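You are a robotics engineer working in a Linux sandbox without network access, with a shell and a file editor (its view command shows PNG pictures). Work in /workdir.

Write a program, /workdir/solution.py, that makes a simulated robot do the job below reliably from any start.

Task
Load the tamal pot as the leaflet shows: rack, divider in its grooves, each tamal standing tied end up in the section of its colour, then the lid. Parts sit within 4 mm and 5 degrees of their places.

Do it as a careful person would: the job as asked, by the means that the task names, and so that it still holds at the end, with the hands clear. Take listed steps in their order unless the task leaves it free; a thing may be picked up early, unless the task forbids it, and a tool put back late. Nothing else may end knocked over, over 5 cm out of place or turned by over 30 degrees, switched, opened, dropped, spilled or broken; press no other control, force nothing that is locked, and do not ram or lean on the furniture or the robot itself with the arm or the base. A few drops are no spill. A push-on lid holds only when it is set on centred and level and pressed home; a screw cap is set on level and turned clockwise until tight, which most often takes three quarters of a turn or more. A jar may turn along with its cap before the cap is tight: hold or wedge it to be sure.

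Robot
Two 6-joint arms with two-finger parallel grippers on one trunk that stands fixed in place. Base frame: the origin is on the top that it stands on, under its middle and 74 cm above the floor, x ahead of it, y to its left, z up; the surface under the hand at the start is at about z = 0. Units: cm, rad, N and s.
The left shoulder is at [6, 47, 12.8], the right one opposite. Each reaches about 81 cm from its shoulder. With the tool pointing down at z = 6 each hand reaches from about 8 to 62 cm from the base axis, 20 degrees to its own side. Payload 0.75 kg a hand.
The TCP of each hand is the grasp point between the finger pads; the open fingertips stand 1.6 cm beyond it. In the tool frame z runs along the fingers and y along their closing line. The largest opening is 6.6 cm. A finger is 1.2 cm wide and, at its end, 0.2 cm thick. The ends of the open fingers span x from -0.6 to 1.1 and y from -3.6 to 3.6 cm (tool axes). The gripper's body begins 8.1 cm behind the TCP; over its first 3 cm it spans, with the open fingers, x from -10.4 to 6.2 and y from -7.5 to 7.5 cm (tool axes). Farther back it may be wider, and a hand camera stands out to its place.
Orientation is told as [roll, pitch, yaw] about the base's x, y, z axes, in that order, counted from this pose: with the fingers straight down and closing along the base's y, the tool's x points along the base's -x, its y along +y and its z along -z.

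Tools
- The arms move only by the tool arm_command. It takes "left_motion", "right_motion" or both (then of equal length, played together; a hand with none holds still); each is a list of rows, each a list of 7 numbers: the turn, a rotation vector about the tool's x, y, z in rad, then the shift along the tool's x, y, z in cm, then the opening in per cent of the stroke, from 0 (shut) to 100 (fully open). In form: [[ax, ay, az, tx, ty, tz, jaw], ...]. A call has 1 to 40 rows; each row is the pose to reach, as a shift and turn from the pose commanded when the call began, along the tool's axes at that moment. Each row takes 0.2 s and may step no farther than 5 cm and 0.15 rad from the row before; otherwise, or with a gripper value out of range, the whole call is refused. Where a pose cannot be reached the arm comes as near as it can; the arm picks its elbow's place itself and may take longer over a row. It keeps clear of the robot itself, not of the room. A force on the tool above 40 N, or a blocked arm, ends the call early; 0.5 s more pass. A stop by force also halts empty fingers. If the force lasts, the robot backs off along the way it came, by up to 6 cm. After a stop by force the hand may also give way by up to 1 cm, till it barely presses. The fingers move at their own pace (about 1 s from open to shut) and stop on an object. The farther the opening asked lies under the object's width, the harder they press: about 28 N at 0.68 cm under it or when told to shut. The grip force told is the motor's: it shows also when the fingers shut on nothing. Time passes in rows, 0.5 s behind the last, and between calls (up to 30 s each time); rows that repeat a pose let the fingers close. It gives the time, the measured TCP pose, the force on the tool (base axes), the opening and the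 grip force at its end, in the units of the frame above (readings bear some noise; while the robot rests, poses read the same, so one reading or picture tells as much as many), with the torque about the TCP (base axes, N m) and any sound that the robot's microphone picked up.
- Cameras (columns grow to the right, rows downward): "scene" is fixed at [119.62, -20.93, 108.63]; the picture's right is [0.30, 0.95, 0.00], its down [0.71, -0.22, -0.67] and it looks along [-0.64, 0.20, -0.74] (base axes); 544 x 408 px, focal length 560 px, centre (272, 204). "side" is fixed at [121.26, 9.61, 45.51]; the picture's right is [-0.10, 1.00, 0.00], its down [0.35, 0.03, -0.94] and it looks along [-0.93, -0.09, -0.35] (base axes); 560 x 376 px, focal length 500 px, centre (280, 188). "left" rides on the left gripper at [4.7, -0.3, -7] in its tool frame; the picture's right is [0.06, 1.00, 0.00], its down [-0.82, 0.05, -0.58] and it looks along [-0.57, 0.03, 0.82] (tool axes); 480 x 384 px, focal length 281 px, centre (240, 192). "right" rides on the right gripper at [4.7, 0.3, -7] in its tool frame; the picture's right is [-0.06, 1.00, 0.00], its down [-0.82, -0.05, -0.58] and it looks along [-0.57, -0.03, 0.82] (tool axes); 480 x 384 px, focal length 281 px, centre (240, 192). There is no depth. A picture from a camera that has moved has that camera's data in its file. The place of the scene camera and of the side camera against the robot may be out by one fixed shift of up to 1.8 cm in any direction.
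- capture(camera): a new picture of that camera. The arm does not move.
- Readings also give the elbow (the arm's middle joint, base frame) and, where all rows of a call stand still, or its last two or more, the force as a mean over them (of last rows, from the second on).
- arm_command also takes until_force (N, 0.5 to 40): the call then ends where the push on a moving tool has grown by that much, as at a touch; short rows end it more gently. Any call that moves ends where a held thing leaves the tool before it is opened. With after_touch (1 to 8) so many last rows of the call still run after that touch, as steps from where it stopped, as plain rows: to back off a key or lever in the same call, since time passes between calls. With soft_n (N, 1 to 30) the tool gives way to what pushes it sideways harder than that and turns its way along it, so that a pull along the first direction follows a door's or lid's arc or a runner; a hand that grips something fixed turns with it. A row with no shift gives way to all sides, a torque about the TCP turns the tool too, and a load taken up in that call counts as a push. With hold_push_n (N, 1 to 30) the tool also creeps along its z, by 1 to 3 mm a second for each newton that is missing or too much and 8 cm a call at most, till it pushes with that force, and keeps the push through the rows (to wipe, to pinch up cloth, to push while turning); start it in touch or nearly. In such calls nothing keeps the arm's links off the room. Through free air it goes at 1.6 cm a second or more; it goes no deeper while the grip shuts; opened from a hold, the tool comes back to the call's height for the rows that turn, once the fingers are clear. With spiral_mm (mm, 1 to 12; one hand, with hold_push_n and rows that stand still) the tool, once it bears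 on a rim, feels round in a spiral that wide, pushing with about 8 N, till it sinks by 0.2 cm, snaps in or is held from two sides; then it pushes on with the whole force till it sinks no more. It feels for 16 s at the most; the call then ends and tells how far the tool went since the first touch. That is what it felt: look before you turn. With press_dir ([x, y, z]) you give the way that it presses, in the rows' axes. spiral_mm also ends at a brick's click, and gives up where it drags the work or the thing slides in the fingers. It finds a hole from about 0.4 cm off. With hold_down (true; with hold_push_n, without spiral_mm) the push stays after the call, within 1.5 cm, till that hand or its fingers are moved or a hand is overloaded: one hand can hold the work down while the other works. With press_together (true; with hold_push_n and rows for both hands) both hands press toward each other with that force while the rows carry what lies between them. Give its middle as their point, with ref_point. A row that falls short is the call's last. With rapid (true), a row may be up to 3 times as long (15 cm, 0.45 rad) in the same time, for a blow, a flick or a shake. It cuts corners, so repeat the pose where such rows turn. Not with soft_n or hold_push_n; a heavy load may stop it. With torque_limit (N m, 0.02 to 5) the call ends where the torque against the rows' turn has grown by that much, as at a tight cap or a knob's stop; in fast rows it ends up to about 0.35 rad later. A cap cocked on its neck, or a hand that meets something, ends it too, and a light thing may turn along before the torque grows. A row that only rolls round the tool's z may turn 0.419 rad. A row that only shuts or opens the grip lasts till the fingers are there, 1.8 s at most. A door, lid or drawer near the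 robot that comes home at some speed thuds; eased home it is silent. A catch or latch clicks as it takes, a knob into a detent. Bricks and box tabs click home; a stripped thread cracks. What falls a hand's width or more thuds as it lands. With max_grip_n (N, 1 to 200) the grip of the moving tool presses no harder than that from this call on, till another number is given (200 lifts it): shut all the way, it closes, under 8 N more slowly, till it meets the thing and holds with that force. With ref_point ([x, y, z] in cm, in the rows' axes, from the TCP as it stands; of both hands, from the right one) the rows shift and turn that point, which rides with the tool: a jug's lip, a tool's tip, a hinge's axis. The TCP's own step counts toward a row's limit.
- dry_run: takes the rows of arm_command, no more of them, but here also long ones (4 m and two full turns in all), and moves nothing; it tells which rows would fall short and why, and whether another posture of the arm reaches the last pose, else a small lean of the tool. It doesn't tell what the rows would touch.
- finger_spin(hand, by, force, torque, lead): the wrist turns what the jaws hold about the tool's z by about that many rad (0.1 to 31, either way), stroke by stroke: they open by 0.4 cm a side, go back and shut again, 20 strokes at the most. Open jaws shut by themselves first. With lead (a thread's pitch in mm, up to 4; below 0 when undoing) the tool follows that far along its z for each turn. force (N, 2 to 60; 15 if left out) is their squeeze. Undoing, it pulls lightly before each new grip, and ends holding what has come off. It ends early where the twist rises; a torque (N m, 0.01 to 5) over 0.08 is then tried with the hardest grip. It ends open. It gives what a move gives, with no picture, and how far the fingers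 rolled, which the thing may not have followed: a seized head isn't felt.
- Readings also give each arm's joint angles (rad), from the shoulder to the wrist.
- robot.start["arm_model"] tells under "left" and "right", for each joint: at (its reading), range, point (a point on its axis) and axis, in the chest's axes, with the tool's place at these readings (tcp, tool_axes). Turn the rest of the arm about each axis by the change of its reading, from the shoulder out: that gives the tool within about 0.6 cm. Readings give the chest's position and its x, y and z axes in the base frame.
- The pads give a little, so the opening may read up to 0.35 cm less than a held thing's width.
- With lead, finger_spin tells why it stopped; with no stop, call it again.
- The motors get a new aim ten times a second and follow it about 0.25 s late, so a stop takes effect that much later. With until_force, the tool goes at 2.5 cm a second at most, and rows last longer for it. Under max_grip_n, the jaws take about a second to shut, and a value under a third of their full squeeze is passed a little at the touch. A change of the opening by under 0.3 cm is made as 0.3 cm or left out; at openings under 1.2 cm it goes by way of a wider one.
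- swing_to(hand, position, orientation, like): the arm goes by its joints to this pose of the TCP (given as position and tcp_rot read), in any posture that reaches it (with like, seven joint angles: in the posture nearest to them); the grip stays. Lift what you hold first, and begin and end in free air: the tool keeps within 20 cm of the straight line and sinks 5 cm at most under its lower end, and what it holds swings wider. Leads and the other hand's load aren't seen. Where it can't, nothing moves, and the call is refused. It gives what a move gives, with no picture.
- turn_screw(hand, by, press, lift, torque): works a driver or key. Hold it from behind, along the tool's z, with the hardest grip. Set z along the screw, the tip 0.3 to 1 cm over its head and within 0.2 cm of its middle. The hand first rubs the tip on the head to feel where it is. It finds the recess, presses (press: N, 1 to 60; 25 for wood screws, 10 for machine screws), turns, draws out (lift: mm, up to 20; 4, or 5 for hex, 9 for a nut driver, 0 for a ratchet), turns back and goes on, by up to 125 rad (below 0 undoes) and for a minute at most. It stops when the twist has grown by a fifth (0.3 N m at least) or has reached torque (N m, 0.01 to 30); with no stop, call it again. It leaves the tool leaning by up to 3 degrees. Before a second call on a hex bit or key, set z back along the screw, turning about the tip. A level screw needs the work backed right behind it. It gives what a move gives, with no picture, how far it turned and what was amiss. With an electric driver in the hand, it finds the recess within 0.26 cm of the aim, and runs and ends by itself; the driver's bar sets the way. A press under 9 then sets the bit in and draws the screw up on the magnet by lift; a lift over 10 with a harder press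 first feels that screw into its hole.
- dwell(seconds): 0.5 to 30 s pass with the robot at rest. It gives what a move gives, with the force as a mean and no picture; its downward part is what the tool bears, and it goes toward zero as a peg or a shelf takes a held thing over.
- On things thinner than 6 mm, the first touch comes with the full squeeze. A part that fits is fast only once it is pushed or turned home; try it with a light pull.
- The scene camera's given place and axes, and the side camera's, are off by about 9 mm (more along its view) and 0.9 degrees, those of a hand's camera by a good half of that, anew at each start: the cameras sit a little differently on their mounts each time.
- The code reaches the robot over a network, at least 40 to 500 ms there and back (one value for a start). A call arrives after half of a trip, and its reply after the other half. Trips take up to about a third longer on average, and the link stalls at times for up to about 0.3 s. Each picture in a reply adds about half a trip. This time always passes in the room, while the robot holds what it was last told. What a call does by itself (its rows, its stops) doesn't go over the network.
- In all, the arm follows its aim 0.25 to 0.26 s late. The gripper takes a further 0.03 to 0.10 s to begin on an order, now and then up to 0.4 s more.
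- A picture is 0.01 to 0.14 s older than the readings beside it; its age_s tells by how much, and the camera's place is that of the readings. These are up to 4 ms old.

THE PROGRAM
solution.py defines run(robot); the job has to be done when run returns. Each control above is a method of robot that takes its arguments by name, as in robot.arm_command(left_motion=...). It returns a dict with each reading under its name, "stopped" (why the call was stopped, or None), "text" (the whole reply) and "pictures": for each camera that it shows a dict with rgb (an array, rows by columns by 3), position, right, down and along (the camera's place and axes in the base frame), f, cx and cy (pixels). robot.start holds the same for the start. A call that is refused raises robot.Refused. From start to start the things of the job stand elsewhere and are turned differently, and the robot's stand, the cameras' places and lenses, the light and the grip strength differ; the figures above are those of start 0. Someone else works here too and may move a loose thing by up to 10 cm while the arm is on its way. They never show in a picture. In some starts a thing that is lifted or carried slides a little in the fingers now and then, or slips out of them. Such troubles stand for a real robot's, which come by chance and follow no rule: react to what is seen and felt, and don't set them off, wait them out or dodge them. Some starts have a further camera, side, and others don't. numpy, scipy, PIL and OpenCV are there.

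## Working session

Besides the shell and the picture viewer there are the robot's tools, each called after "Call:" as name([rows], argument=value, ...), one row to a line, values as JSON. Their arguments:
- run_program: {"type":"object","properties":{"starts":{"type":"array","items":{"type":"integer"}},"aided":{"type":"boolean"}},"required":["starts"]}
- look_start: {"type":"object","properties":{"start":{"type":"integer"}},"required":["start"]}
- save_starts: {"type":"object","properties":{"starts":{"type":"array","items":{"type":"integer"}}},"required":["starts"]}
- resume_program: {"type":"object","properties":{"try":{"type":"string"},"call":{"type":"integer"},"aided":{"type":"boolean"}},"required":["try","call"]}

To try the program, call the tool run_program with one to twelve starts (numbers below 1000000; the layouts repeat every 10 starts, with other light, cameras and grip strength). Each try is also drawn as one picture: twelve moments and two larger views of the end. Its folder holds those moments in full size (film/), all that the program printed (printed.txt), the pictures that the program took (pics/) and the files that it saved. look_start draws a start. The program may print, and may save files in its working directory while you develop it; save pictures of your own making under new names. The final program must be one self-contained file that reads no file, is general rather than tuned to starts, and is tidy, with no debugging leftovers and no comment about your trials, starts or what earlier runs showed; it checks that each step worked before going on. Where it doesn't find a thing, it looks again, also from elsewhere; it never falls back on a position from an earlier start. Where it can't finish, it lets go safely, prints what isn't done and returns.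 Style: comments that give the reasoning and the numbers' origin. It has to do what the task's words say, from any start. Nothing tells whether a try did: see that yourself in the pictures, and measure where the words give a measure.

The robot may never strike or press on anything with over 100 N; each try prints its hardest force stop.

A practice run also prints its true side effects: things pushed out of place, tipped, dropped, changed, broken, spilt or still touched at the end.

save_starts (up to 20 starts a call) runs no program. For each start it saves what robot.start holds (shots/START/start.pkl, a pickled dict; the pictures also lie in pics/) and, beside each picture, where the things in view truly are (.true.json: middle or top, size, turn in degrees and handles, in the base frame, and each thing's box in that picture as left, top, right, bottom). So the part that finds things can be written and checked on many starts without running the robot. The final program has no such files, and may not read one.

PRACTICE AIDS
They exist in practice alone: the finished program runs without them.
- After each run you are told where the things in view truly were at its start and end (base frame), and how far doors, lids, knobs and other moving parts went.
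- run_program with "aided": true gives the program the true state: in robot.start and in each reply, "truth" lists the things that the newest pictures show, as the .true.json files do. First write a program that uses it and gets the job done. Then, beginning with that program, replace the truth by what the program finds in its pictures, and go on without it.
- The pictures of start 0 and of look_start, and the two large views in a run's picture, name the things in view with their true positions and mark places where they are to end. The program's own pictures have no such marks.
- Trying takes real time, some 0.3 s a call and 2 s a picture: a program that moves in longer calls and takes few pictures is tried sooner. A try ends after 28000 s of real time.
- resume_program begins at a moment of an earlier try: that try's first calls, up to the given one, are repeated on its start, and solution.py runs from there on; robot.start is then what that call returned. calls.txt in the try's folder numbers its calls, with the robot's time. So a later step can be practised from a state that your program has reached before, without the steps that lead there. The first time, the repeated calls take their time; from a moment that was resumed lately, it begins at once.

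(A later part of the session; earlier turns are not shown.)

```bash
cd /workdir && ls -la . src dev runs && cat src/p1_geom.py src/p2_state.py
```

```text
.:
total 52
drwxr-xr-x  9 agent agent 4096 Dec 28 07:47 .
drwxr-xr-x 22 root  root  4096 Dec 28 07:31 ..
drwxr-xr-x  2 agent agent 4096 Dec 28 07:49 dev
-rw-r--r--  1 agent agent  829 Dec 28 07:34 mont.py
drwxr-xr-x  2 agent agent 4096 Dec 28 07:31 pics
drwxr-xr-x  5 agent agent 4096 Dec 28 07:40 runs
drwxr-xr-x 19 agent agent 4096 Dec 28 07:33 shots
-rw-r--r--  1 agent agent 6822 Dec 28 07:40 solution.py
drwxr-xr-x  2 agent agent 4096 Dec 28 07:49 src
drwxr-xr-x  3 agent agent 4096 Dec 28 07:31 start0
-rw-r--r--  1 agent agent  820 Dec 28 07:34 summ.py
drwxr-xr-x  2 agent agent 4096 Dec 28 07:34 tmp

dev:
total 84
drwxr-xr-x 2 agent agent 4096 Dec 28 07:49 .
drwxr-xr-x 9 agent agent 4096 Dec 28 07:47 ..
-rw-r--r-- 1 agent agent 1882 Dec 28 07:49 dims.py
-rw-r--r-- 1 agent agent 1694 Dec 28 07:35 e1.py
-rw-r--r-- 1 agent agent 2712 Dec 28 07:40 e2.py
-rw-r--r-- 1 agent agent 1776 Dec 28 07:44 edg.py
-rw-r--r-- 1 agent agent 2439 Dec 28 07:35 explib.py
-rw-r--r-- 1 agent agent 1671 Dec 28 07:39 kin.py
-rw-r--r-- 1 agent agent 1264 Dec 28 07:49 lib.py
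-rw-r--r-- 1 agent agent  457 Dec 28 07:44 mount.pkl
-rw-r--r-- 1 agent agent 1228 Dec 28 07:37 t1.py
-rw-r--r-- 1 agent agent 1142 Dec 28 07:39 t2.py
-rw-r--r-- 1 agent agent 1159 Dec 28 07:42 t3.py
-rw-r--r-- 1 agent agent 2978 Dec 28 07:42 t4.py
-rw-r--r-- 1 agent agent 1185 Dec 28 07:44 t5.py
-rw-r--r-- 1 agent agent 4149 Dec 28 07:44 t6.py
-rw-r--r-- 1 agent agent 1115 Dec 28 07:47 t7.py
-rw-r--r-- 1 agent agent 1352 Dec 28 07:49 t8.py
-rw-r--r-- 1 agent agent 2870 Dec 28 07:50 t9.py
-rw-r--r-- 1 agent agent  930 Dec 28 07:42 util.py

runs:
total 20
drwxr-xr-x 5 agent agent 4096 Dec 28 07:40 .
drwxr-xr-x 9 agent agent 4096 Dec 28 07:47 ..
drwxr-xr-x 3 agent agent 4096 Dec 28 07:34 002_start9
drwxr-xr-x 4 agent agent 4096 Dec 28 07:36 003_start9
drwxr-xr-x 4 agent agent 4096 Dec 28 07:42 004_start4

src:
total 52
drwxr-xr-x 2 agent agent  4096 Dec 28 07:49 .
drwxr-xr-x 9 agent agent  4096 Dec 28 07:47 ..
-rw-r--r-- 1 agent agent  4122 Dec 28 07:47 p1_geom.py
-rw-r--r-- 1 agent agent  5109 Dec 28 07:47 p2_state.py
-rw-r--r-- 1 agent agent  9182 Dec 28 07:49 p3_shapes.py
-rw-r--r-- 1 agent agent 14660 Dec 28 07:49 p4_sight.py
import itertools

import cv2
import numpy as np
from scipy.spatial.transform import Rotation

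UP = np.array([0.0, 0.0, 1.0])
FINGERS_DOWN = np.diag([-1.0, 1.0, -1.0])   # the tool's axes at roll, pitch and yaw 0
BOARD = 1.2                                 # height of the work board's top


class Failed(Exception):
    """A step did not work, and trying again would not help."""


# ---------------------------------------------------------------- geometry

def turn(v):
    """Rotation matrix of a rotation vector."""
    return cv2.Rodrigues(np.asarray(v, float))[0]


def turn_z(degrees):
    return turn(UP * np.radians(degrees))


def turn_vector(R):
    return Rotation.from_matrix(R).as_rotvec()


def heading(degrees):
    return turn_z(degrees)[:, 0]


def bearing(v):
    return np.degrees(np.arctan2(v[1], v[0]))


def wrap(degrees, period=360.0):
    return (degrees + period / 2) % period - period / 2


def norm(v):
    return np.linalg.norm(v, axis=-1)


def unit(v):
    return v / np.maximum(norm(v), 1e-9)[..., None]


class Pose:
    """Axes R (as columns) and origin t; a @ b chains two poses, a(points) maps points."""

    def __init__(self, R=np.eye(3), t=(0, 0, 0)):
        self.R, self.t = np.array(R, float), np.array(t, float)

    def __matmul__(self, other):
        return Pose(self.R @ other.R, self(other.t))

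    def __call__(self, points):
        return np.asarray(points, float) @ self.R.T + self.t

    def inverse(self):
        return Pose(self.R.T, -self.R.T @ self.t)

    def shifted(self, by):
        return Pose(self.R, self.t + by)

    def toward(self, other, part):
        """The pose that part of the way to another."""
        return Pose(self.R @ turn(turn_vector(self.R.T @ other.R) * part), self.t + (other.t - self.t) * part)

    @property
    def yaw(self):
        return bearing(self.R[:, 0])

    @property
    def tilt(self):
        return np.degrees(np.arccos(np.clip(self.R[2, 2], -1, 1)))


def nearest_rotation(M):
    u, _, vt = np.linalg.svd(M)
    return u @ vt


def tool_axes(yaw, lean):
    """Fingers down and leaning toward the heading yaw; the closing line stays level."""
    return turn_z(yaw) @ turn([0, -np.radians(lean), 0]) @ FINGERS_DOWN


def tool_reading(reply, side):
    R = Rotation.from_euler("xyz", reply[side + "_tcp_rot"]).as_matrix()
    return Pose(R @ FINGERS_DOWN, reply[side + "_position"])


class Chain:
    """An arm's six joints (the robot lists a seventh that never turns), from its own model."""
    JOINTS = [0, 1, 3, 4, 5, 6]

    def __init__(self, start, side):
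        model = start["arm_model"][side]
        chest = Pose(np.array(start["chest axes"]).T, start["chest position"])
        self.at = np.array(model["at"])[self.JOINTS]
        self.low, self.high = np.array(model["range"])[self.JOINTS].T
        self.points = chest(np.array(model["point"])[self.JOINTS])
        self.axes = unit(np.array(model["axis"])[self.JOINTS] @ chest.R.T)
        self.tool = chest @ Pose(nearest_rotation(np.array(model["tool_axes"]).T), model["tcp"])

    def forward(self, q):
        """The tool's pose, and each joint's place and axis."""
        R, t = np.eye(3), np.zeros(3)
        points, axes = np.empty((6, 3)), np.empty((6, 3))
        for j in range(6):
            points[j], axes[j] = R @ self.points[j] + t, R @ self.axes[j]
            R = R @ turn(self.axes[j] * (q[j] - self.at[j]))
            t = points[j] - R @ self.points[j]
        return Pose(R, t) @ self.tool, points, axes

    def inverse(self, pose, q):
        """Joint angles near q that reach the pose, or None. A radian weighs as much as the hand's 20 cm."""
        for _ in range(30):
            now, points, axes = self.forward(q)
            miss = np.r_[pose.t - now.t, 20 * turn_vector(pose.R @ now.R.T)]
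            if np.abs(miss).max() < 0.005:
                return q
            J = np.vstack([np.cross(axes, now.t - points).T, 20 * axes.T])
            step = np.linalg.solve(J.T @ J + 0.2 * np.eye(6), J.T @ miss)
            q = np.clip(q + step * min(1, 0.5 / np.abs(step).max()), self.low, self.high)
        return None


# ---------------------------------------------------------------- what is known, and how well

class Belief:
    """One Gaussian over all unknowns: the joints' errors, the cameras' seats and the things' poses.

    Every picture refines it (an iterated Kalman filter), so looking at a thing of known shape
    both finds that thing and calibrates the arm that carries the camera.
    """

    def __init__(self):
        self.x, self.P = np.zeros(0), np.zeros((0, 0))

    def add(self, spread):
        block = slice(len(self.x), len(self.x) + len(spread))
        self.x, self.P = np.pad(self.x, (0, len(spread))), np.pad(self.P, (0, len(spread)))
        self.forget(block, spread)
        return block

    def forget(self, block, spread):
        self.x[block], self.P[block], self.P[:, block] = 0, 0, 0
        self.P[block, block] = np.diag(np.square(spread))

    def fade(self, block, keep, spread):
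        """Let a block drift: it keeps that share of its value and tends toward the given spread."""
        self.x[block] *= keep
        self.P[block] *= keep
        self.P[:, block] *= keep
        self.P[block, block] += np.diag(np.square(spread)) * (1 - keep ** 2)


def spread_of(shift, tilt, yaw):
    """Spreads of a pose from cm (one number, or x, y and z) and degrees."""
    return np.r_[np.broadcast_to(shift, 3), np.radians([tilt, tilt, yaw])]


class Frame:
    """An uncertain pose in the room, or on a hand when that is its parent."""

    def __init__(self, belief, pose, spread, parent=None):
        self.belief, self.block = belief, belief.add(spread)
        self.seat(pose, spread, parent)

    def seat(self, pose, spread, parent=None):
        self.guess, self.parent = pose, parent
        self.belief.forget(self.block, spread)

    @property
    def local(self):
        x = self.belief.x[self.block]
        return Pose(turn(x[3:]) @ self.guess.R, self.guess.t + x[:3])

    @property
    def pose(self):
        return self.locate()[0]

    def locate(self):
        """The pose in the room, and the twist (turn, shift at the origin) that each unknown gives it."""
        above, twists = self.parent.locate() if self.parent else (Pose(), np.zeros((6, len(self.belief.x))))
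        pose = above @ self.local
        twists[:, self.block] = np.block([[np.zeros((3, 3)), above.R], [above.R, np.cross(pose.t, above.R.T).T]])
        return pose, twists


class Hand:
    """Where a hand truly is, given its motors' readings q.

    The tool lies up to 6 degrees from where it is read. That is modelled per joint as a fixed
    offset, a sag that grows with the weight's lever, and a rest that holds only near one posture.
    """
    OFFSET = np.radians([1.0, 1.5, 1.5, 2.0, 2.0, 2.0])
    SAG = np.radians([0.01, 0.02, 0.03, 0.08, 0.08, 0.01])      # per cm of lever
    REST = np.radians([0.12, 0.15, 0.2, 0.4, 0.4, 0.3])

    def __init__(self, belief, start, side):
        self.belief, self.side, self.chain = belief, side, Chain(start, side)
        self.offset, self.sag, self.rest = (belief.add(s) for s in (self.OFFSET, self.SAG, self.REST))
        self.q = self.chain.at
        self.read(start)
        self.mount = tool_reading(start, side).inverse() @ camera_reading(start["pictures"][side])
        # The camera sits about 3.3 mm and a third of a degree off its given place, in each axis.
        self.camera = Frame(belief, self.mount, spread_of(0.35, 0.35, 0.35), self)

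    def read(self, reply):
        self.gap = reply[self.side + "_finger_gap"]
        self.follow(tool_reading(reply, self.side), np.array(reply[self.side + "_joint angles"])[Chain.JOINTS])

    def follow(self, tool, q):
        """Take the angles from the tool's reading, which has more digits than theirs."""
        exact = self.chain.inverse(tool, q)
        q = q if exact is None else exact
        self.belief.fade(self.rest, np.exp(-norm(q - self.q) / 2.0), self.REST)
        self.q = q

    def levers(self, q):
        """Gravity's lever about each joint; the weight is taken to lie at the last joint."""
        _, points, axes = self.chain.forward(q)
        return np.sum(np.cross(points[5] - points, -UP) * axes, axis=1)

    def errors(self, q):
        x = self.belief.x
        return x[self.offset] + x[self.sag] * self.levers(q) + x[self.rest]

    def locate(self):
        pose, points, axes = self.chain.forward(self.q + self.errors(self.q))
        per_joint = np.vstack([axes.T, np.cross(points, axes).T])
        twists = np.zeros((6, len(self.belief.x)))
        twists[:, self.offset] = twists[:, self.rest] = per_joint
        twists[:, self.sag] = per_joint * self.levers(self.q)
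        return pose, twists

    @property
    def pose(self):
        return self.locate()[0]

    def angles_for(self, pose, near):
        """The motor readings at which the tool truly has this pose, or None."""
        q = self.chain.inverse(pose, near)
        return None if q is None else q - self.errors(q - self.errors(q))


def camera_reading(data):
    return Pose(nearest_rotation(np.array([data["right"], data["down"], data["along"]]).T), data["position"])
```

```bash
cd /workdir && cat src/p3_shapes.py src/p4_sight.py
```

```text
# ---------------------------------------------------------------- the things' shapes

# How a piece of outline shows. For the steps, "inside" is the side away from its outward vector.
ANY, DARK, BRIGHT, REDDISH, GREENISH, COOL, LINE, DOT = range(8)
COLOURS = ("green", "red", "pink")          # the leaflet's order; also anticlockwise round the pot


class Outline:
    """Points of a thing's outline with their tangent, outward vector, kind and the curve they belong to."""

    def __init__(self, curves):
        self.points, self.tangents, self.outward = (
            np.vstack([np.broadcast_to(c[k], c[0].shape) for c in curves]) for k in range(3))
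        self.kind = np.concatenate([np.full(len(c[0]), c[3]) for c in curves])
        self.curve = np.concatenate([np.full(len(c[0]), i) for i, c in enumerate(curves)])

    def keep(self, mask):
        for name, value in vars(self).items():
            setattr(self, name, value[mask])
        return self


def ring(radius, z, angles):
    a = np.radians(angles)
    return np.c_[radius * np.cos(a), radius * np.sin(a), np.full(len(a), z)]


def arc(radius, z, count, out, up, kind, start=0.0, end=360.0):
    """A level arc; its outward vector has the parts out (radial) and up."""
    angles = start + (end - start) * (np.arange(count) + 0.5) / count
    return ring(radius, z, angles), ring(1, 0, angles + 90), ring(out, up, angles), kind


def stroke(a, b, count, outward, kind):
    a, b = np.array(a, float), np.array(b, float)
    return a + (b - a) * (np.arange(count)[:, None] + 0.5) / count, b - a, np.array(outward, float), kind


def dots(points):
    return np.array(points, float), np.array([1.0, 0, 0]), np.array([0, 1.0, 0]), DOT


def flanks(eye, radius, low, high, count, kind):
    """The two sides of an upright cylinder, as seen from the eye."""
    half = np.degrees(np.arccos(min(1.0, radius / norm(eye[:2]))))
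    sides = [heading(bearing(eye) + sign * half) for sign in (-1, 1)]
    return [stroke(radius * s + low * UP, radius * s + high * UP, count, s, kind) for s in sides]


def facing(eye, radius):
    """The span of bearings in which the outer side of an upright cylinder faces the eye."""
    half = np.degrees(np.arccos(min(1.0, radius / norm(eye[:2]))))
    return bearing(eye) - half, bearing(eye) + half


class Thing:
    """A thing of known shape. Its origin is the middle of its foot.

    Its dimensions were measured once from hand-camera pictures; where it stands is never assumed.
    TUBES (radius, bottom, top), DISCS (radius, height) and PLATES (bearing, length, height) lie
    just inside its surface and tell what it hides from view.
    """
    TUBES = DISCS = PLATES = ()
    SYMMETRY = 0.0          # the turn after which it looks the same; 0 for a round thing

    def __init__(self, name):
        self.name, self.frame = name, None

    @property
    def pose(self):
        return self.frame.pose

    def hides(self, eye, points):
        ray = points - eye
        hidden = np.zeros(len(points), bool)

        def cut(s):
            s = np.nan_to_num(s, nan=-1.0, posinf=-1.0, neginf=-1.0)
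            return (s > 0) & ((1 - s) * norm(ray) > 0.3), eye + s[:, None] * ray

        with np.errstate(divide="ignore", invalid="ignore"):
            for radius, low, high in self.TUBES:
                a, b = np.sum(ray[:, :2] ** 2, axis=1), ray[:, :2] @ eye[:2]
                root = np.sqrt(b ** 2 - a * (eye[:2] @ eye[:2] - radius ** 2))
                for s in ((-b - root) / a, (-b + root) / a):
                    before, at = cut(s)
                    hidden |= before & (at[:, 2] > low) & (at[:, 2] < high)
            for radius, z in self.DISCS:
                before, at = cut((z - eye[2]) / ray[:, 2])
                hidden |= before & (norm(at[:, :2]) < radius)
            for angle, length, high in self.PLATES:
                along, across = heading(angle), heading(angle + 90)
                before, at = cut(-(eye @ across) / (ray @ across))
                hidden |= before & (at @ along > 0) & (at @ along < length) & (at[:, 2] > 0) & (at[:, 2] < high)
        return hidden


class Pot(Thing):
    """x points to the middle of the green band; the grooves lie midway between the bands."""
    SYMMETRY = 360.0
    HEIGHT, INNER, BEAD, BEAD_Z = 11.5, 8.4, 8.85, 11.35
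    BAND_R, BAND_LOW, BAND_HIGH, BAND_HALF = 8.38, 9.4, 11.4, 45.0
    FLOOR = 0.3
    TUBES = ((8.55, 0.0, 11.5),)

    def outline(self, eye):
        curves = [arc(self.BEAD, self.BEAD_Z, 60, 1, 0, ANY)]
        for k, colour in enumerate(COLOURS):
            kind = GREENISH if colour == "green" else REDDISH
            start, end = 120 * k - self.BAND_HALF, 120 * k + self.BAND_HALF
            curves += [arc(self.BAND_R, self.BAND_HIGH, 18, 0, 1, kind, start, end),
                       arc(self.BAND_R, self.BAND_LOW, 18, 0, -1, kind, start, end)]
            for angle, side in ((start, -90), (end, 90)):
                at = self.BAND_R * heading(angle)
                curves.append(stroke(at + (self.BAND_LOW + 0.3) * UP, at + (self.BAND_HIGH - 0.3) * UP, 4,
                                     heading(angle + side), kind))
        outline = Outline(curves)
        # A band shows only from well inside its wall's plane.
        square_on = np.sum(unit(eye - outline.points) * -unit(outline.points * [1, 1, 0]), axis=1) > 0.15
        return outline.keep(square_on | (outline.curve == 0))


class Rack(Thing):
    SYMMETRY = 60.0
    DECK, RADIUS, POST, HEIGHT = 3.0, 7.7, 0.3, 12.5
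    HOLES = (2.15, 4.13, 6.12)      # rings of 6, 12 and 18
    TUBES, DISCS = ((0.4, 3.0, 12.5),), ((7.6, 2.95),)

    def outline(self, eye):
        holes = [ring(r, self.DECK, np.arange(0, 360, 60 / (k + 1))) for k, r in enumerate(self.HOLES)]
        return Outline([dots(np.vstack(holes)), arc(self.RADIUS, self.DECK, 30, 1, 0, ANY)]
                       + flanks(eye, self.POST, 6.0, self.HEIGHT - 0.5, 6, ANY))


class Divider(Thing):
    """x runs along a vane."""
    SYMMETRY = 120.0
    LENGTH, VANE, HUB, HEIGHT = 8.3, 7.2, 0.75, 9.2
    TUBES, PLATES = ((0.7, 0.0, 9.15),), tuple((a, 8.2, 7.1) for a in (0, 120, 240))

    def outline(self, eye):
        curves = [dots([self.HEIGHT * UP]), arc(self.HUB, self.HEIGHT, 10, 1, 0, BRIGHT)]
        curves += flanks(eye, self.HUB, self.VANE + 0.2, self.HEIGHT - 0.3, 3, ANY)
        for angle in (0, 120, 240):
            way, across = heading(angle), heading(angle + 90)
            face = 0.1 * across * np.sign(eye @ across)
            tip = self.LENGTH * way
            curves += [stroke(1.2 * way + self.VANE * UP, tip + self.VANE * UP, 12, across, LINE),
                       stroke(tip + 0.3 * UP, tip + (self.VANE - 0.3) * UP, 8, way, ANY),
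                       stroke(way + face, tip + face, 8, -UP, ANY)]
        return Outline(curves)


class Lid(Thing):
    FLANGE, FLANGE_Z, FOOT, SHOULDER, SHOULDER_Z = 8.9, 0.9, 8.3, 7.7, 4.0
    KNOB, KNOB_LOW, HEIGHT = 1.5, 6.1, 7.5
    TUBES, DISCS = ((8.0, 0.9, 2.5), (7.6, 2.5, 4.0), (1.4, 6.2, 7.4)), ((7.6, 3.95), (4.0, 5.0), (1.3, 7.4))

    def outline(self, eye):
        near = facing(eye, self.KNOB)
        return Outline([arc(self.FLANGE, self.FLANGE_Z, 48, 1, 0, ANY),
                        arc(self.FOOT, self.FLANGE_Z, 48, 1, 0, ANY),
                        arc(self.SHOULDER, self.SHOULDER_Z, 48, 1, 0, ANY),
                        arc(self.KNOB, self.KNOB_LOW, 8, 1, -1, DARK, *near),
                        arc(self.KNOB, self.HEIGHT, 10, 1, 1, DARK, near[1], near[0] + 360)]
                       + flanks(eye, self.KNOB, self.KNOB_LOW + 0.2, self.HEIGHT - 0.2, 3, DARK))


class Fingers(Thing):
    """The fingers' outline in the tool's frame: the hand camera's yardstick for its own seat."""
    # Corners of the finger at +y, with y from its gripping face: the tip's two ends, then points up
    # the edge on the camera's side and up the far edge.
    TIP_NEAR, TIP_FAR, EDGE_NEAR, EDGE_FAR = (0.96, 0.0, 1.5), (-0.02, 0.0, 1.5), (1.61, 1.55, -1.5), (-1.62, 0.44, -2.9)
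    TIP_THICK = 0.17

    def __init__(self, hand):
        super().__init__("fingers")
        self.frame = hand

    def corners(self, points, side):
        return (np.array(points, float) + [0, self.frame.gap / 2, 0]) * [1, side, 1]

    def outline(self, eye):
        curves = []
        for side in (-1, 1):
            near, far, up_near, up_far = self.corners([self.TIP_NEAR, self.TIP_FAR, self.EDGE_NEAR, self.EDGE_FAR], side)
            curves += [stroke(near + [0, side * self.TIP_THICK, 0], up_near, 14, (1, 0, 1), DARK),
                       stroke(near, far, 5, (0, -side, 0), DARK), stroke(far, up_far, 14, (0, -side, 0), DARK)]
        return Outline(curves)

    def solids(self):
        """Convex pieces that cover what the camera sees of the fingers."""
        blade = [self.TIP_NEAR, self.TIP_FAR, (0.96, 0.2, 1.5), (2.1, 2.7, -3.6), (2.1, 0.5, -3.6),
                 (-3.6, 0.9, -8.0), (-3.6, 6.0, -8.0), (0.0, 6.0, -6.0)]
        knuckle = [(x, y, z) for x, z in ((2.75, -3.3), (3.1, -4.6), (0.0, -7.5)) for y in (0.55, 4.0)]
        return [self.corners(piece, side) for piece in (blade, knuckle) for side in (-1, 1)]


# ---------------------------------------------------------------- pictures

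def sample(image, at):
    """Bilinear samples at pixel places (..., n, 2)."""
    at = np.asarray(at, np.float32)
    flat = at.reshape(-1, at.shape[-2], 2)
    values = cv2.remap(image, flat[..., 0], flat[..., 1], cv2.INTER_LINEAR, borderMode=cv2.BORDER_REPLICATE)
    return values.reshape(*at.shape[:-1], -1)


def blur(image, sigma):
    return cv2.GaussianBlur(image, (0, 0), sigma)


def step_strength(slope, kind):
    """How much a slope of (grey, blush, warmth) along the outward normal looks like that kind of step."""
    if kind == ANY:
        return norm(slope)
    channel, sign = {DARK: (0, 1), BRIGHT: (0, -1), REDDISH: (1, -1), GREENISH: (1, 1), COOL: (2, 1)}[kind]
    return sign * slope[..., channel]


class Picture:
    # Grey; blush, which is about zero on steel and on wood whatever the light's cast, above zero on
    # red and pink and below on green; and warmth, which tells wood from steel.
    CHANNELS = np.array([[0.33, 0.34, 0.33], [0.85, -1.35, 0.5], [0.7, 0.0, -0.7]], np.float32)
    FAINT = 0.008       # the least slope per pixel that is not grain, with mid grey at 0.5

    def __init__(self, data, camera, fingers=None):
        self.camera, self.fingers = camera, fingers
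        self.f, self.centre = data["f"], np.array([data["cx"], data["cy"]]) - 0.5
        self.rgb = data["rgb"].astype(np.float32) / 255
        self.size = np.array(self.rgb.shape[1::-1])
        self.channels = blur(self.rgb @ self.CHANNELS.T, 0.6) * np.float32(0.75 / np.percentile(self.rgb, 90))
        self.maps = {}

    def pixels(self, seen):
        """Pixel places of points in the camera's own frame."""
        return self.f * seen[..., :2] / np.maximum(seen[..., 2:], 0.3) + self.centre

    def project(self, points):
        return self.pixels(self.camera.pose.inverse()(points))

    def clear(self, at, margin=4):
        """Which pixel places lie in the picture and off the fingers."""
        inside = np.all((at > margin) & (at < self.size - 1 - margin), axis=-1)
        if self.fingers is None:
            return inside
        mask = np.zeros(self.size[::-1], np.uint8)
        for solid in self.fingers.solids():
            hull = cv2.convexHull(self.pixels(self.camera.local.inverse()(solid)).astype(np.int32))
            cv2.fillConvexPoly(mask, hull, 1)
        mask = cv2.dilate(mask, np.ones((2 * margin + 1,) * 2, np.uint8))
        column, row = np.moveaxis(np.clip(at, 0, self.size - 1).astype(int), -1, 0)
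        return inside & (mask[row, column] == 0)

    def darkness(self, radius):
        """How much darker each pixel is than all that surrounds it at a little over that radius."""
        size = 2 * int(np.ceil(1.3 * radius + 1.5)) + 1
        if ("dark", size) not in self.maps:
            grey = blur(self.channels[..., 0], max(0.5, 0.3 * radius))
            around = cv2.morphologyEx(grey, cv2.MORPH_CLOSE, cv2.getStructuringElement(cv2.MORPH_ELLIPSE, (size, size)))
            self.maps["dark", size] = 1 - grey / (around + 1e-3)
        return self.maps["dark", size]

    def likeness(self, kind, direction, slack):
        """From 0 to 1: an outline of that kind, with its normal in that sixteenth, passes within slack pixels."""
        if (kind, direction, slack) not in self.maps:
            if "slopes" not in self.maps:
                soft = blur(self.channels, 0.7)
                self.maps["slopes"] = [cv2.Sobel(soft, -1, *d, scale=0.125) for d in ((1, 0), (0, 1))]
            c, s = heading(direction * 22.5)[:2].astype(np.float32)
            dx, dy = self.maps["slopes"]
            if kind == DOT:
                match = np.clip(self.darkness(direction) / 0.3, 0, 1)
            elif kind == LINE:
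                grey = self.channels[..., 0]
                sides = [cv2.warpAffine(grey, np.float32([[1, 0, k * c], [0, 1, k * s]]), self.size) for k in (-2.5, 2.5)]
                ends = [cv2.warpAffine(grey, np.float32([[1, 0, -k * s], [0, 1, k * c]]), self.size) for k in (-1.5, 1.5)]
                match = np.clip((np.minimum(*ends) - np.maximum(*sides)) / 0.05, 0, 1)
            else:
                across, along = step_strength(c * dx + s * dy, kind), step_strength(c * dy - s * dx, kind)
                match = np.maximum(across, 0) ** 2 / (across ** 2 + 6 * along ** 2 + (1.5 * self.FAINT) ** 2)
            self.maps[kind, direction, slack] = cv2.dilate(match, np.ones((2 * slack + 1,) * 2, np.uint8))
        return self.maps[kind, direction, slack]

    def find_edges(self, at, normals, kinds, reach):
        """For each place, the offset along its normal to the best edge of its kind, and that edge's strength."""
        offsets = np.arange(-reach - 2.5, reach + 2.6, 0.5)
        line = at[:, None] + offsets[None, :, None] * normals[:, None]
        beside = normals[:, None, ::-1] * [1, -1]
        profile = sum(sample(self.channels, line + k * beside) for k in (-1.5, 0, 1.5)) / 3
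        slope = (profile[:, 7:-3] - profile[:, 3:-7]) / 2
        strength = np.zeros(slope.shape[:2])
        for kind in set(kinds):
            if kind == LINE:
                grey = profile[kinds == kind, :, 0]
                middle, left, right = grey[:, 5:-5], grey[:, :-10], grey[:, 10:]
                strength[kinds == kind] = (middle - (left + right) / 2) / 2 * (middle > np.maximum(left, right))
            else:
                strength[kinds == kind] = step_strength(slope[kinds == kind], kind)
        offsets = offsets[6:-6]
        before, peak, after = strength[:, :-2], strength[:, 1:-1], strength[:, 2:]
        # Of several edges, a nearer one may be fainter.
        merit = np.where((peak >= before) & (peak > after), peak, 0) * np.exp(-(offsets / reach) ** 2)
        best = np.arange(len(at)), merit.argmax(axis=1)
        between = 0.25 * (before[best] - after[best]) / np.minimum(before[best] - 2 * peak[best] + after[best], -1e-9)
        return offsets[best[1]] + between, np.where(merit[best] > 0, peak[best], 0)

    def find_dots(self, at, radius):
        """The middle of the dark spot at each place, and how dark it is."""
        darkness = self.darkness(np.median(radius))
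        steps = np.linspace(-1, 1, 11)
        disc = np.array([p for p in itertools.product(steps, steps) if np.hypot(*p) <= 1])
        window = disc * (1.2 * radius + 2)[:, None, None]
        for _ in range(4):
            values = sample(darkness, at[:, None] + window)[..., 0]
            depth = values.max(axis=1)
            weight = np.maximum(values - 0.35 * depth[:, None], 0) + 1e-9
            at = at + np.einsum("nk,nkc->nc", weight, window) / weight.sum(axis=1)[:, None]
        return at, depth


class Sight:
    """Finds things in pictures by their outlines, and feeds what it measures to the belief."""
    HOLE = 0.35         # radius of the rack's holes, and about that of the hub's bore

    def __init__(self, belief):
        self.belief, self.things = belief, []

    def visible(self, picture, thing, pose):
        """The part of the thing's outline, at that pose, which nothing known hides."""
        eye = picture.camera.pose.t
        outline = thing.outline(pose.inverse()(eye))
        hidden = thing.hides(pose.inverse()(eye), outline.points)
        for other in self.things:
            if other is not thing:
                into = other.pose.inverse()
                hidden |= other.hides(into(eye), into(pose(outline.points)))
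        return outline.keep(~hidden)

    @staticmethod
    def drawn(picture, outline, pose):
        """The outline's pixel places, outward normals and depths."""
        seen = picture.camera.pose.inverse() @ pose
        points = seen(outline.points)
        at = picture.pixels(points)
        along = unit(picture.pixels(seen(outline.points + 0.01 * unit(outline.tangents))) - at)
        normals = along[:, ::-1] * [1, -1]
        outward = picture.pixels(seen(outline.points + 0.01 * outline.outward)) - at
        return at, normals * np.where(np.sum(normals * outward, axis=1) < 0, -1, 1)[:, None], points[:, 2]

    def scores(self, picture, thing, pose, shifts, slack):
        """How well the outline matches at each shift of that pose, from 0 to 1."""
        outline = self.visible(picture, thing, pose)
        _, normals, depth = self.drawn(picture, outline, pose)
        at = picture.project(pose(outline.points)[:, None] + shifts)
        clear = np.ones(at.shape[:2], bool) if thing is picture.fingers else picture.clear(at)
        column, row = np.moveaxis(np.clip(np.rint(at), 0, picture.size - 1).astype(int), -1, 0)
        directions = np.rint(np.degrees(np.arctan2(normals[:, 1], normals[:, 0])) / 22.5).astype(int)
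        total = np.zeros(len(shifts))
        for i, kind in enumerate(outline.kind):
            if kind == DOT:
                direction = int(np.clip(np.rint(self.HOLE * picture.f / max(depth[i], 1)), 1, 12))
            else:
                direction = directions[i] % (8 if kind in (ANY, LINE) else 16)
            total += picture.likeness(kind, direction, slack)[row[i], column[i]] * clear[i]
        # A few points that match by chance must not beat a whole outline.
        return total / (clear.sum(axis=0) + 0.15 * len(outline.points) + 8)

    def search(self, picture, thing, pose, reach, swing=0.0):
        """The best match within reach (cm) and swing (degrees) of a standing pose: (score, pose)."""
        per_pixel = norm(pose.t - picture.camera.pose.t) / picture.f
        while True:
            slack = int(np.clip(np.ceil(reach / per_pixel / 30), 1, 4))
            step = 1.5 * slack * per_pixel
            count = np.ceil(reach / step)
            line = np.arange(-count, count + 1) * step
            shifts = np.array([(x, y, 0) for x in line for y in line if np.hypot(x, y) <= reach + step])
            turn_step = np.degrees(step / 6)
            yaws = np.linspace(-swing, swing, 2 * int(np.ceil(swing / max(turn_step, swing / 15, 1e-6))) + 1)
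            poses = [Pose(turn_z(yaw) @ pose.R, pose.t) for yaw in yaws]
            table = np.array([self.scores(picture, thing, p, shifts, slack) for p in poses])
            # Slack makes the top flat; its middle is the answer.
            i, j = np.unravel_index(table.argmax(), table.shape)
            near = (table > 0.97 * table[i, j]) & (norm(shifts - shifts[j]) < 2.5 * step) \
                & (np.abs(np.arange(len(yaws)) - i) <= 2)[:, None]
            rows, columns = np.nonzero(near)
            pose = Pose(turn_z(yaws[rows].mean()) @ pose.R, pose.t + shifts[columns].mean(axis=0))
            if slack == 1 and swing <= 15 * turn_step:
                return table[i, j], pose
            reach, swing = 3 * step, min(swing, 3 * max(turn_step, swing / 15))

    def measure(self, picture, thing, pose, reach):
        """Pair outline points with what is found within reach (pixels) of them."""
        outline = self.visible(picture, thing, pose)
        at, _, depth = self.drawn(picture, outline, pose)
        if thing is picture.fingers:
            outline.keep(np.all((at > 4) & (at < picture.size - 5), axis=1))
        else:
            outline.keep(picture.clear(at) & (depth > 1))
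        at, normals, depth = self.drawn(picture, outline, pose)
        edge, dot = outline.kind != DOT, outline.kind == DOT
        found, good = at.copy(), np.zeros(len(at), bool)
        if edge.any():
            offset, strength = picture.find_edges(at[edge], normals[edge], outline.kind[edge], reach)
            found[edge] += offset[:, None] * normals[edge]
            good[edge] = strength > picture.FAINT
        if dot.any():
            found[dot], darkness = picture.find_dots(at[dot], self.HOLE * picture.f / depth[dot])
            good[dot] = darkness > 0.15
        # A dot is measured twice, along both axes of the picture.
        rows = np.r_[np.flatnonzero(good), np.flatnonzero(good & dot)]
        normals[dot] = [1, 0]
        normals = normals[rows]
        normals[good.sum():] = [0, 1]
        return dict(thing=thing, points=outline.points[rows], found=found[rows], normals=normals,
                    curve=outline.curve[rows], dot=dot[rows], expected=len(at) + dot.sum())

    def misses(self, picture, pairs):
        """The pixel misses of the pairs, and how each unknown would shrink them."""
        camera, camera_twists = picture.camera.locate()
        pose, twists = pairs["thing"].frame.locate()
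        points = pose(pairs["points"])
        seen = camera.inverse()(points)
        normals = pairs["normals"]
        miss = np.sum((pairs["found"] - picture.pixels(seen)) * normals, axis=1)
        way = np.c_[normals, -np.sum(normals * seen[:, :2], axis=1) / seen[:, 2]] * picture.f / seen[:, 2:]
        way = way @ camera.R.T
        return miss, np.c_[np.cross(points, way), way] @ (twists - camera_twists)

    def fit(self, picture, guesses):
        """Update the belief from the outlines of things near the guessed poses. Gives each one's matched share."""
        belief = self.belief
        prior, certainty = belief.x.copy(), np.linalg.inv(belief.P)
        for reach, tolerance in ((5.0, 4.0), (3.0, 1.5), (2.0, 1.0)):
            measured = [self.measure(picture, thing, pose, reach) for thing, pose in guesses.items()]
            for iteration in range(4):
                A, b = certainty.copy(), certainty @ (prior - belief.x)
                for pairs in measured:
                    miss, J = self.misses(picture, pairs)
                    # The guess may lie far from the belief, so at first no pair counts as an outlier.
                    trust = np.ones(len(miss)) if reach == 5.0 and iteration == 0 else 1 / (1 + (miss / tolerance) ** 2) ** 2
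                    weight = trust / np.where(pairs["dot"], 0.4, 0.6) ** 2
                    A += J.T @ (weight[:, None] * J)
                    b += J.T @ (weight * miss)
                    # Blur shifts a whole edge alike, by some 0.4 pixels: many points on it don't average that out.
                    for curve in set(pairs["curve"][~pairs["dot"]]):
                        w = weight * (pairs["curve"] == curve)
                        common = 1 / (w.sum() + 1 / 0.4 ** 2)
                        A -= common * np.outer(w @ J, w @ J)
                        b -= common * (w @ J) * (w @ miss)
                belief.x += np.linalg.solve(A, b)
            guesses = {thing: thing.pose for thing in guesses}
        belief.P = np.linalg.inv(A)
        self.surprise = np.sqrt((belief.x - prior) @ certainty @ (belief.x - prior))
        return {p["thing"]: np.sum(np.abs(self.misses(picture, p)[0]) < 1.2) / (p["expected"] + 4) for p in measured}
```

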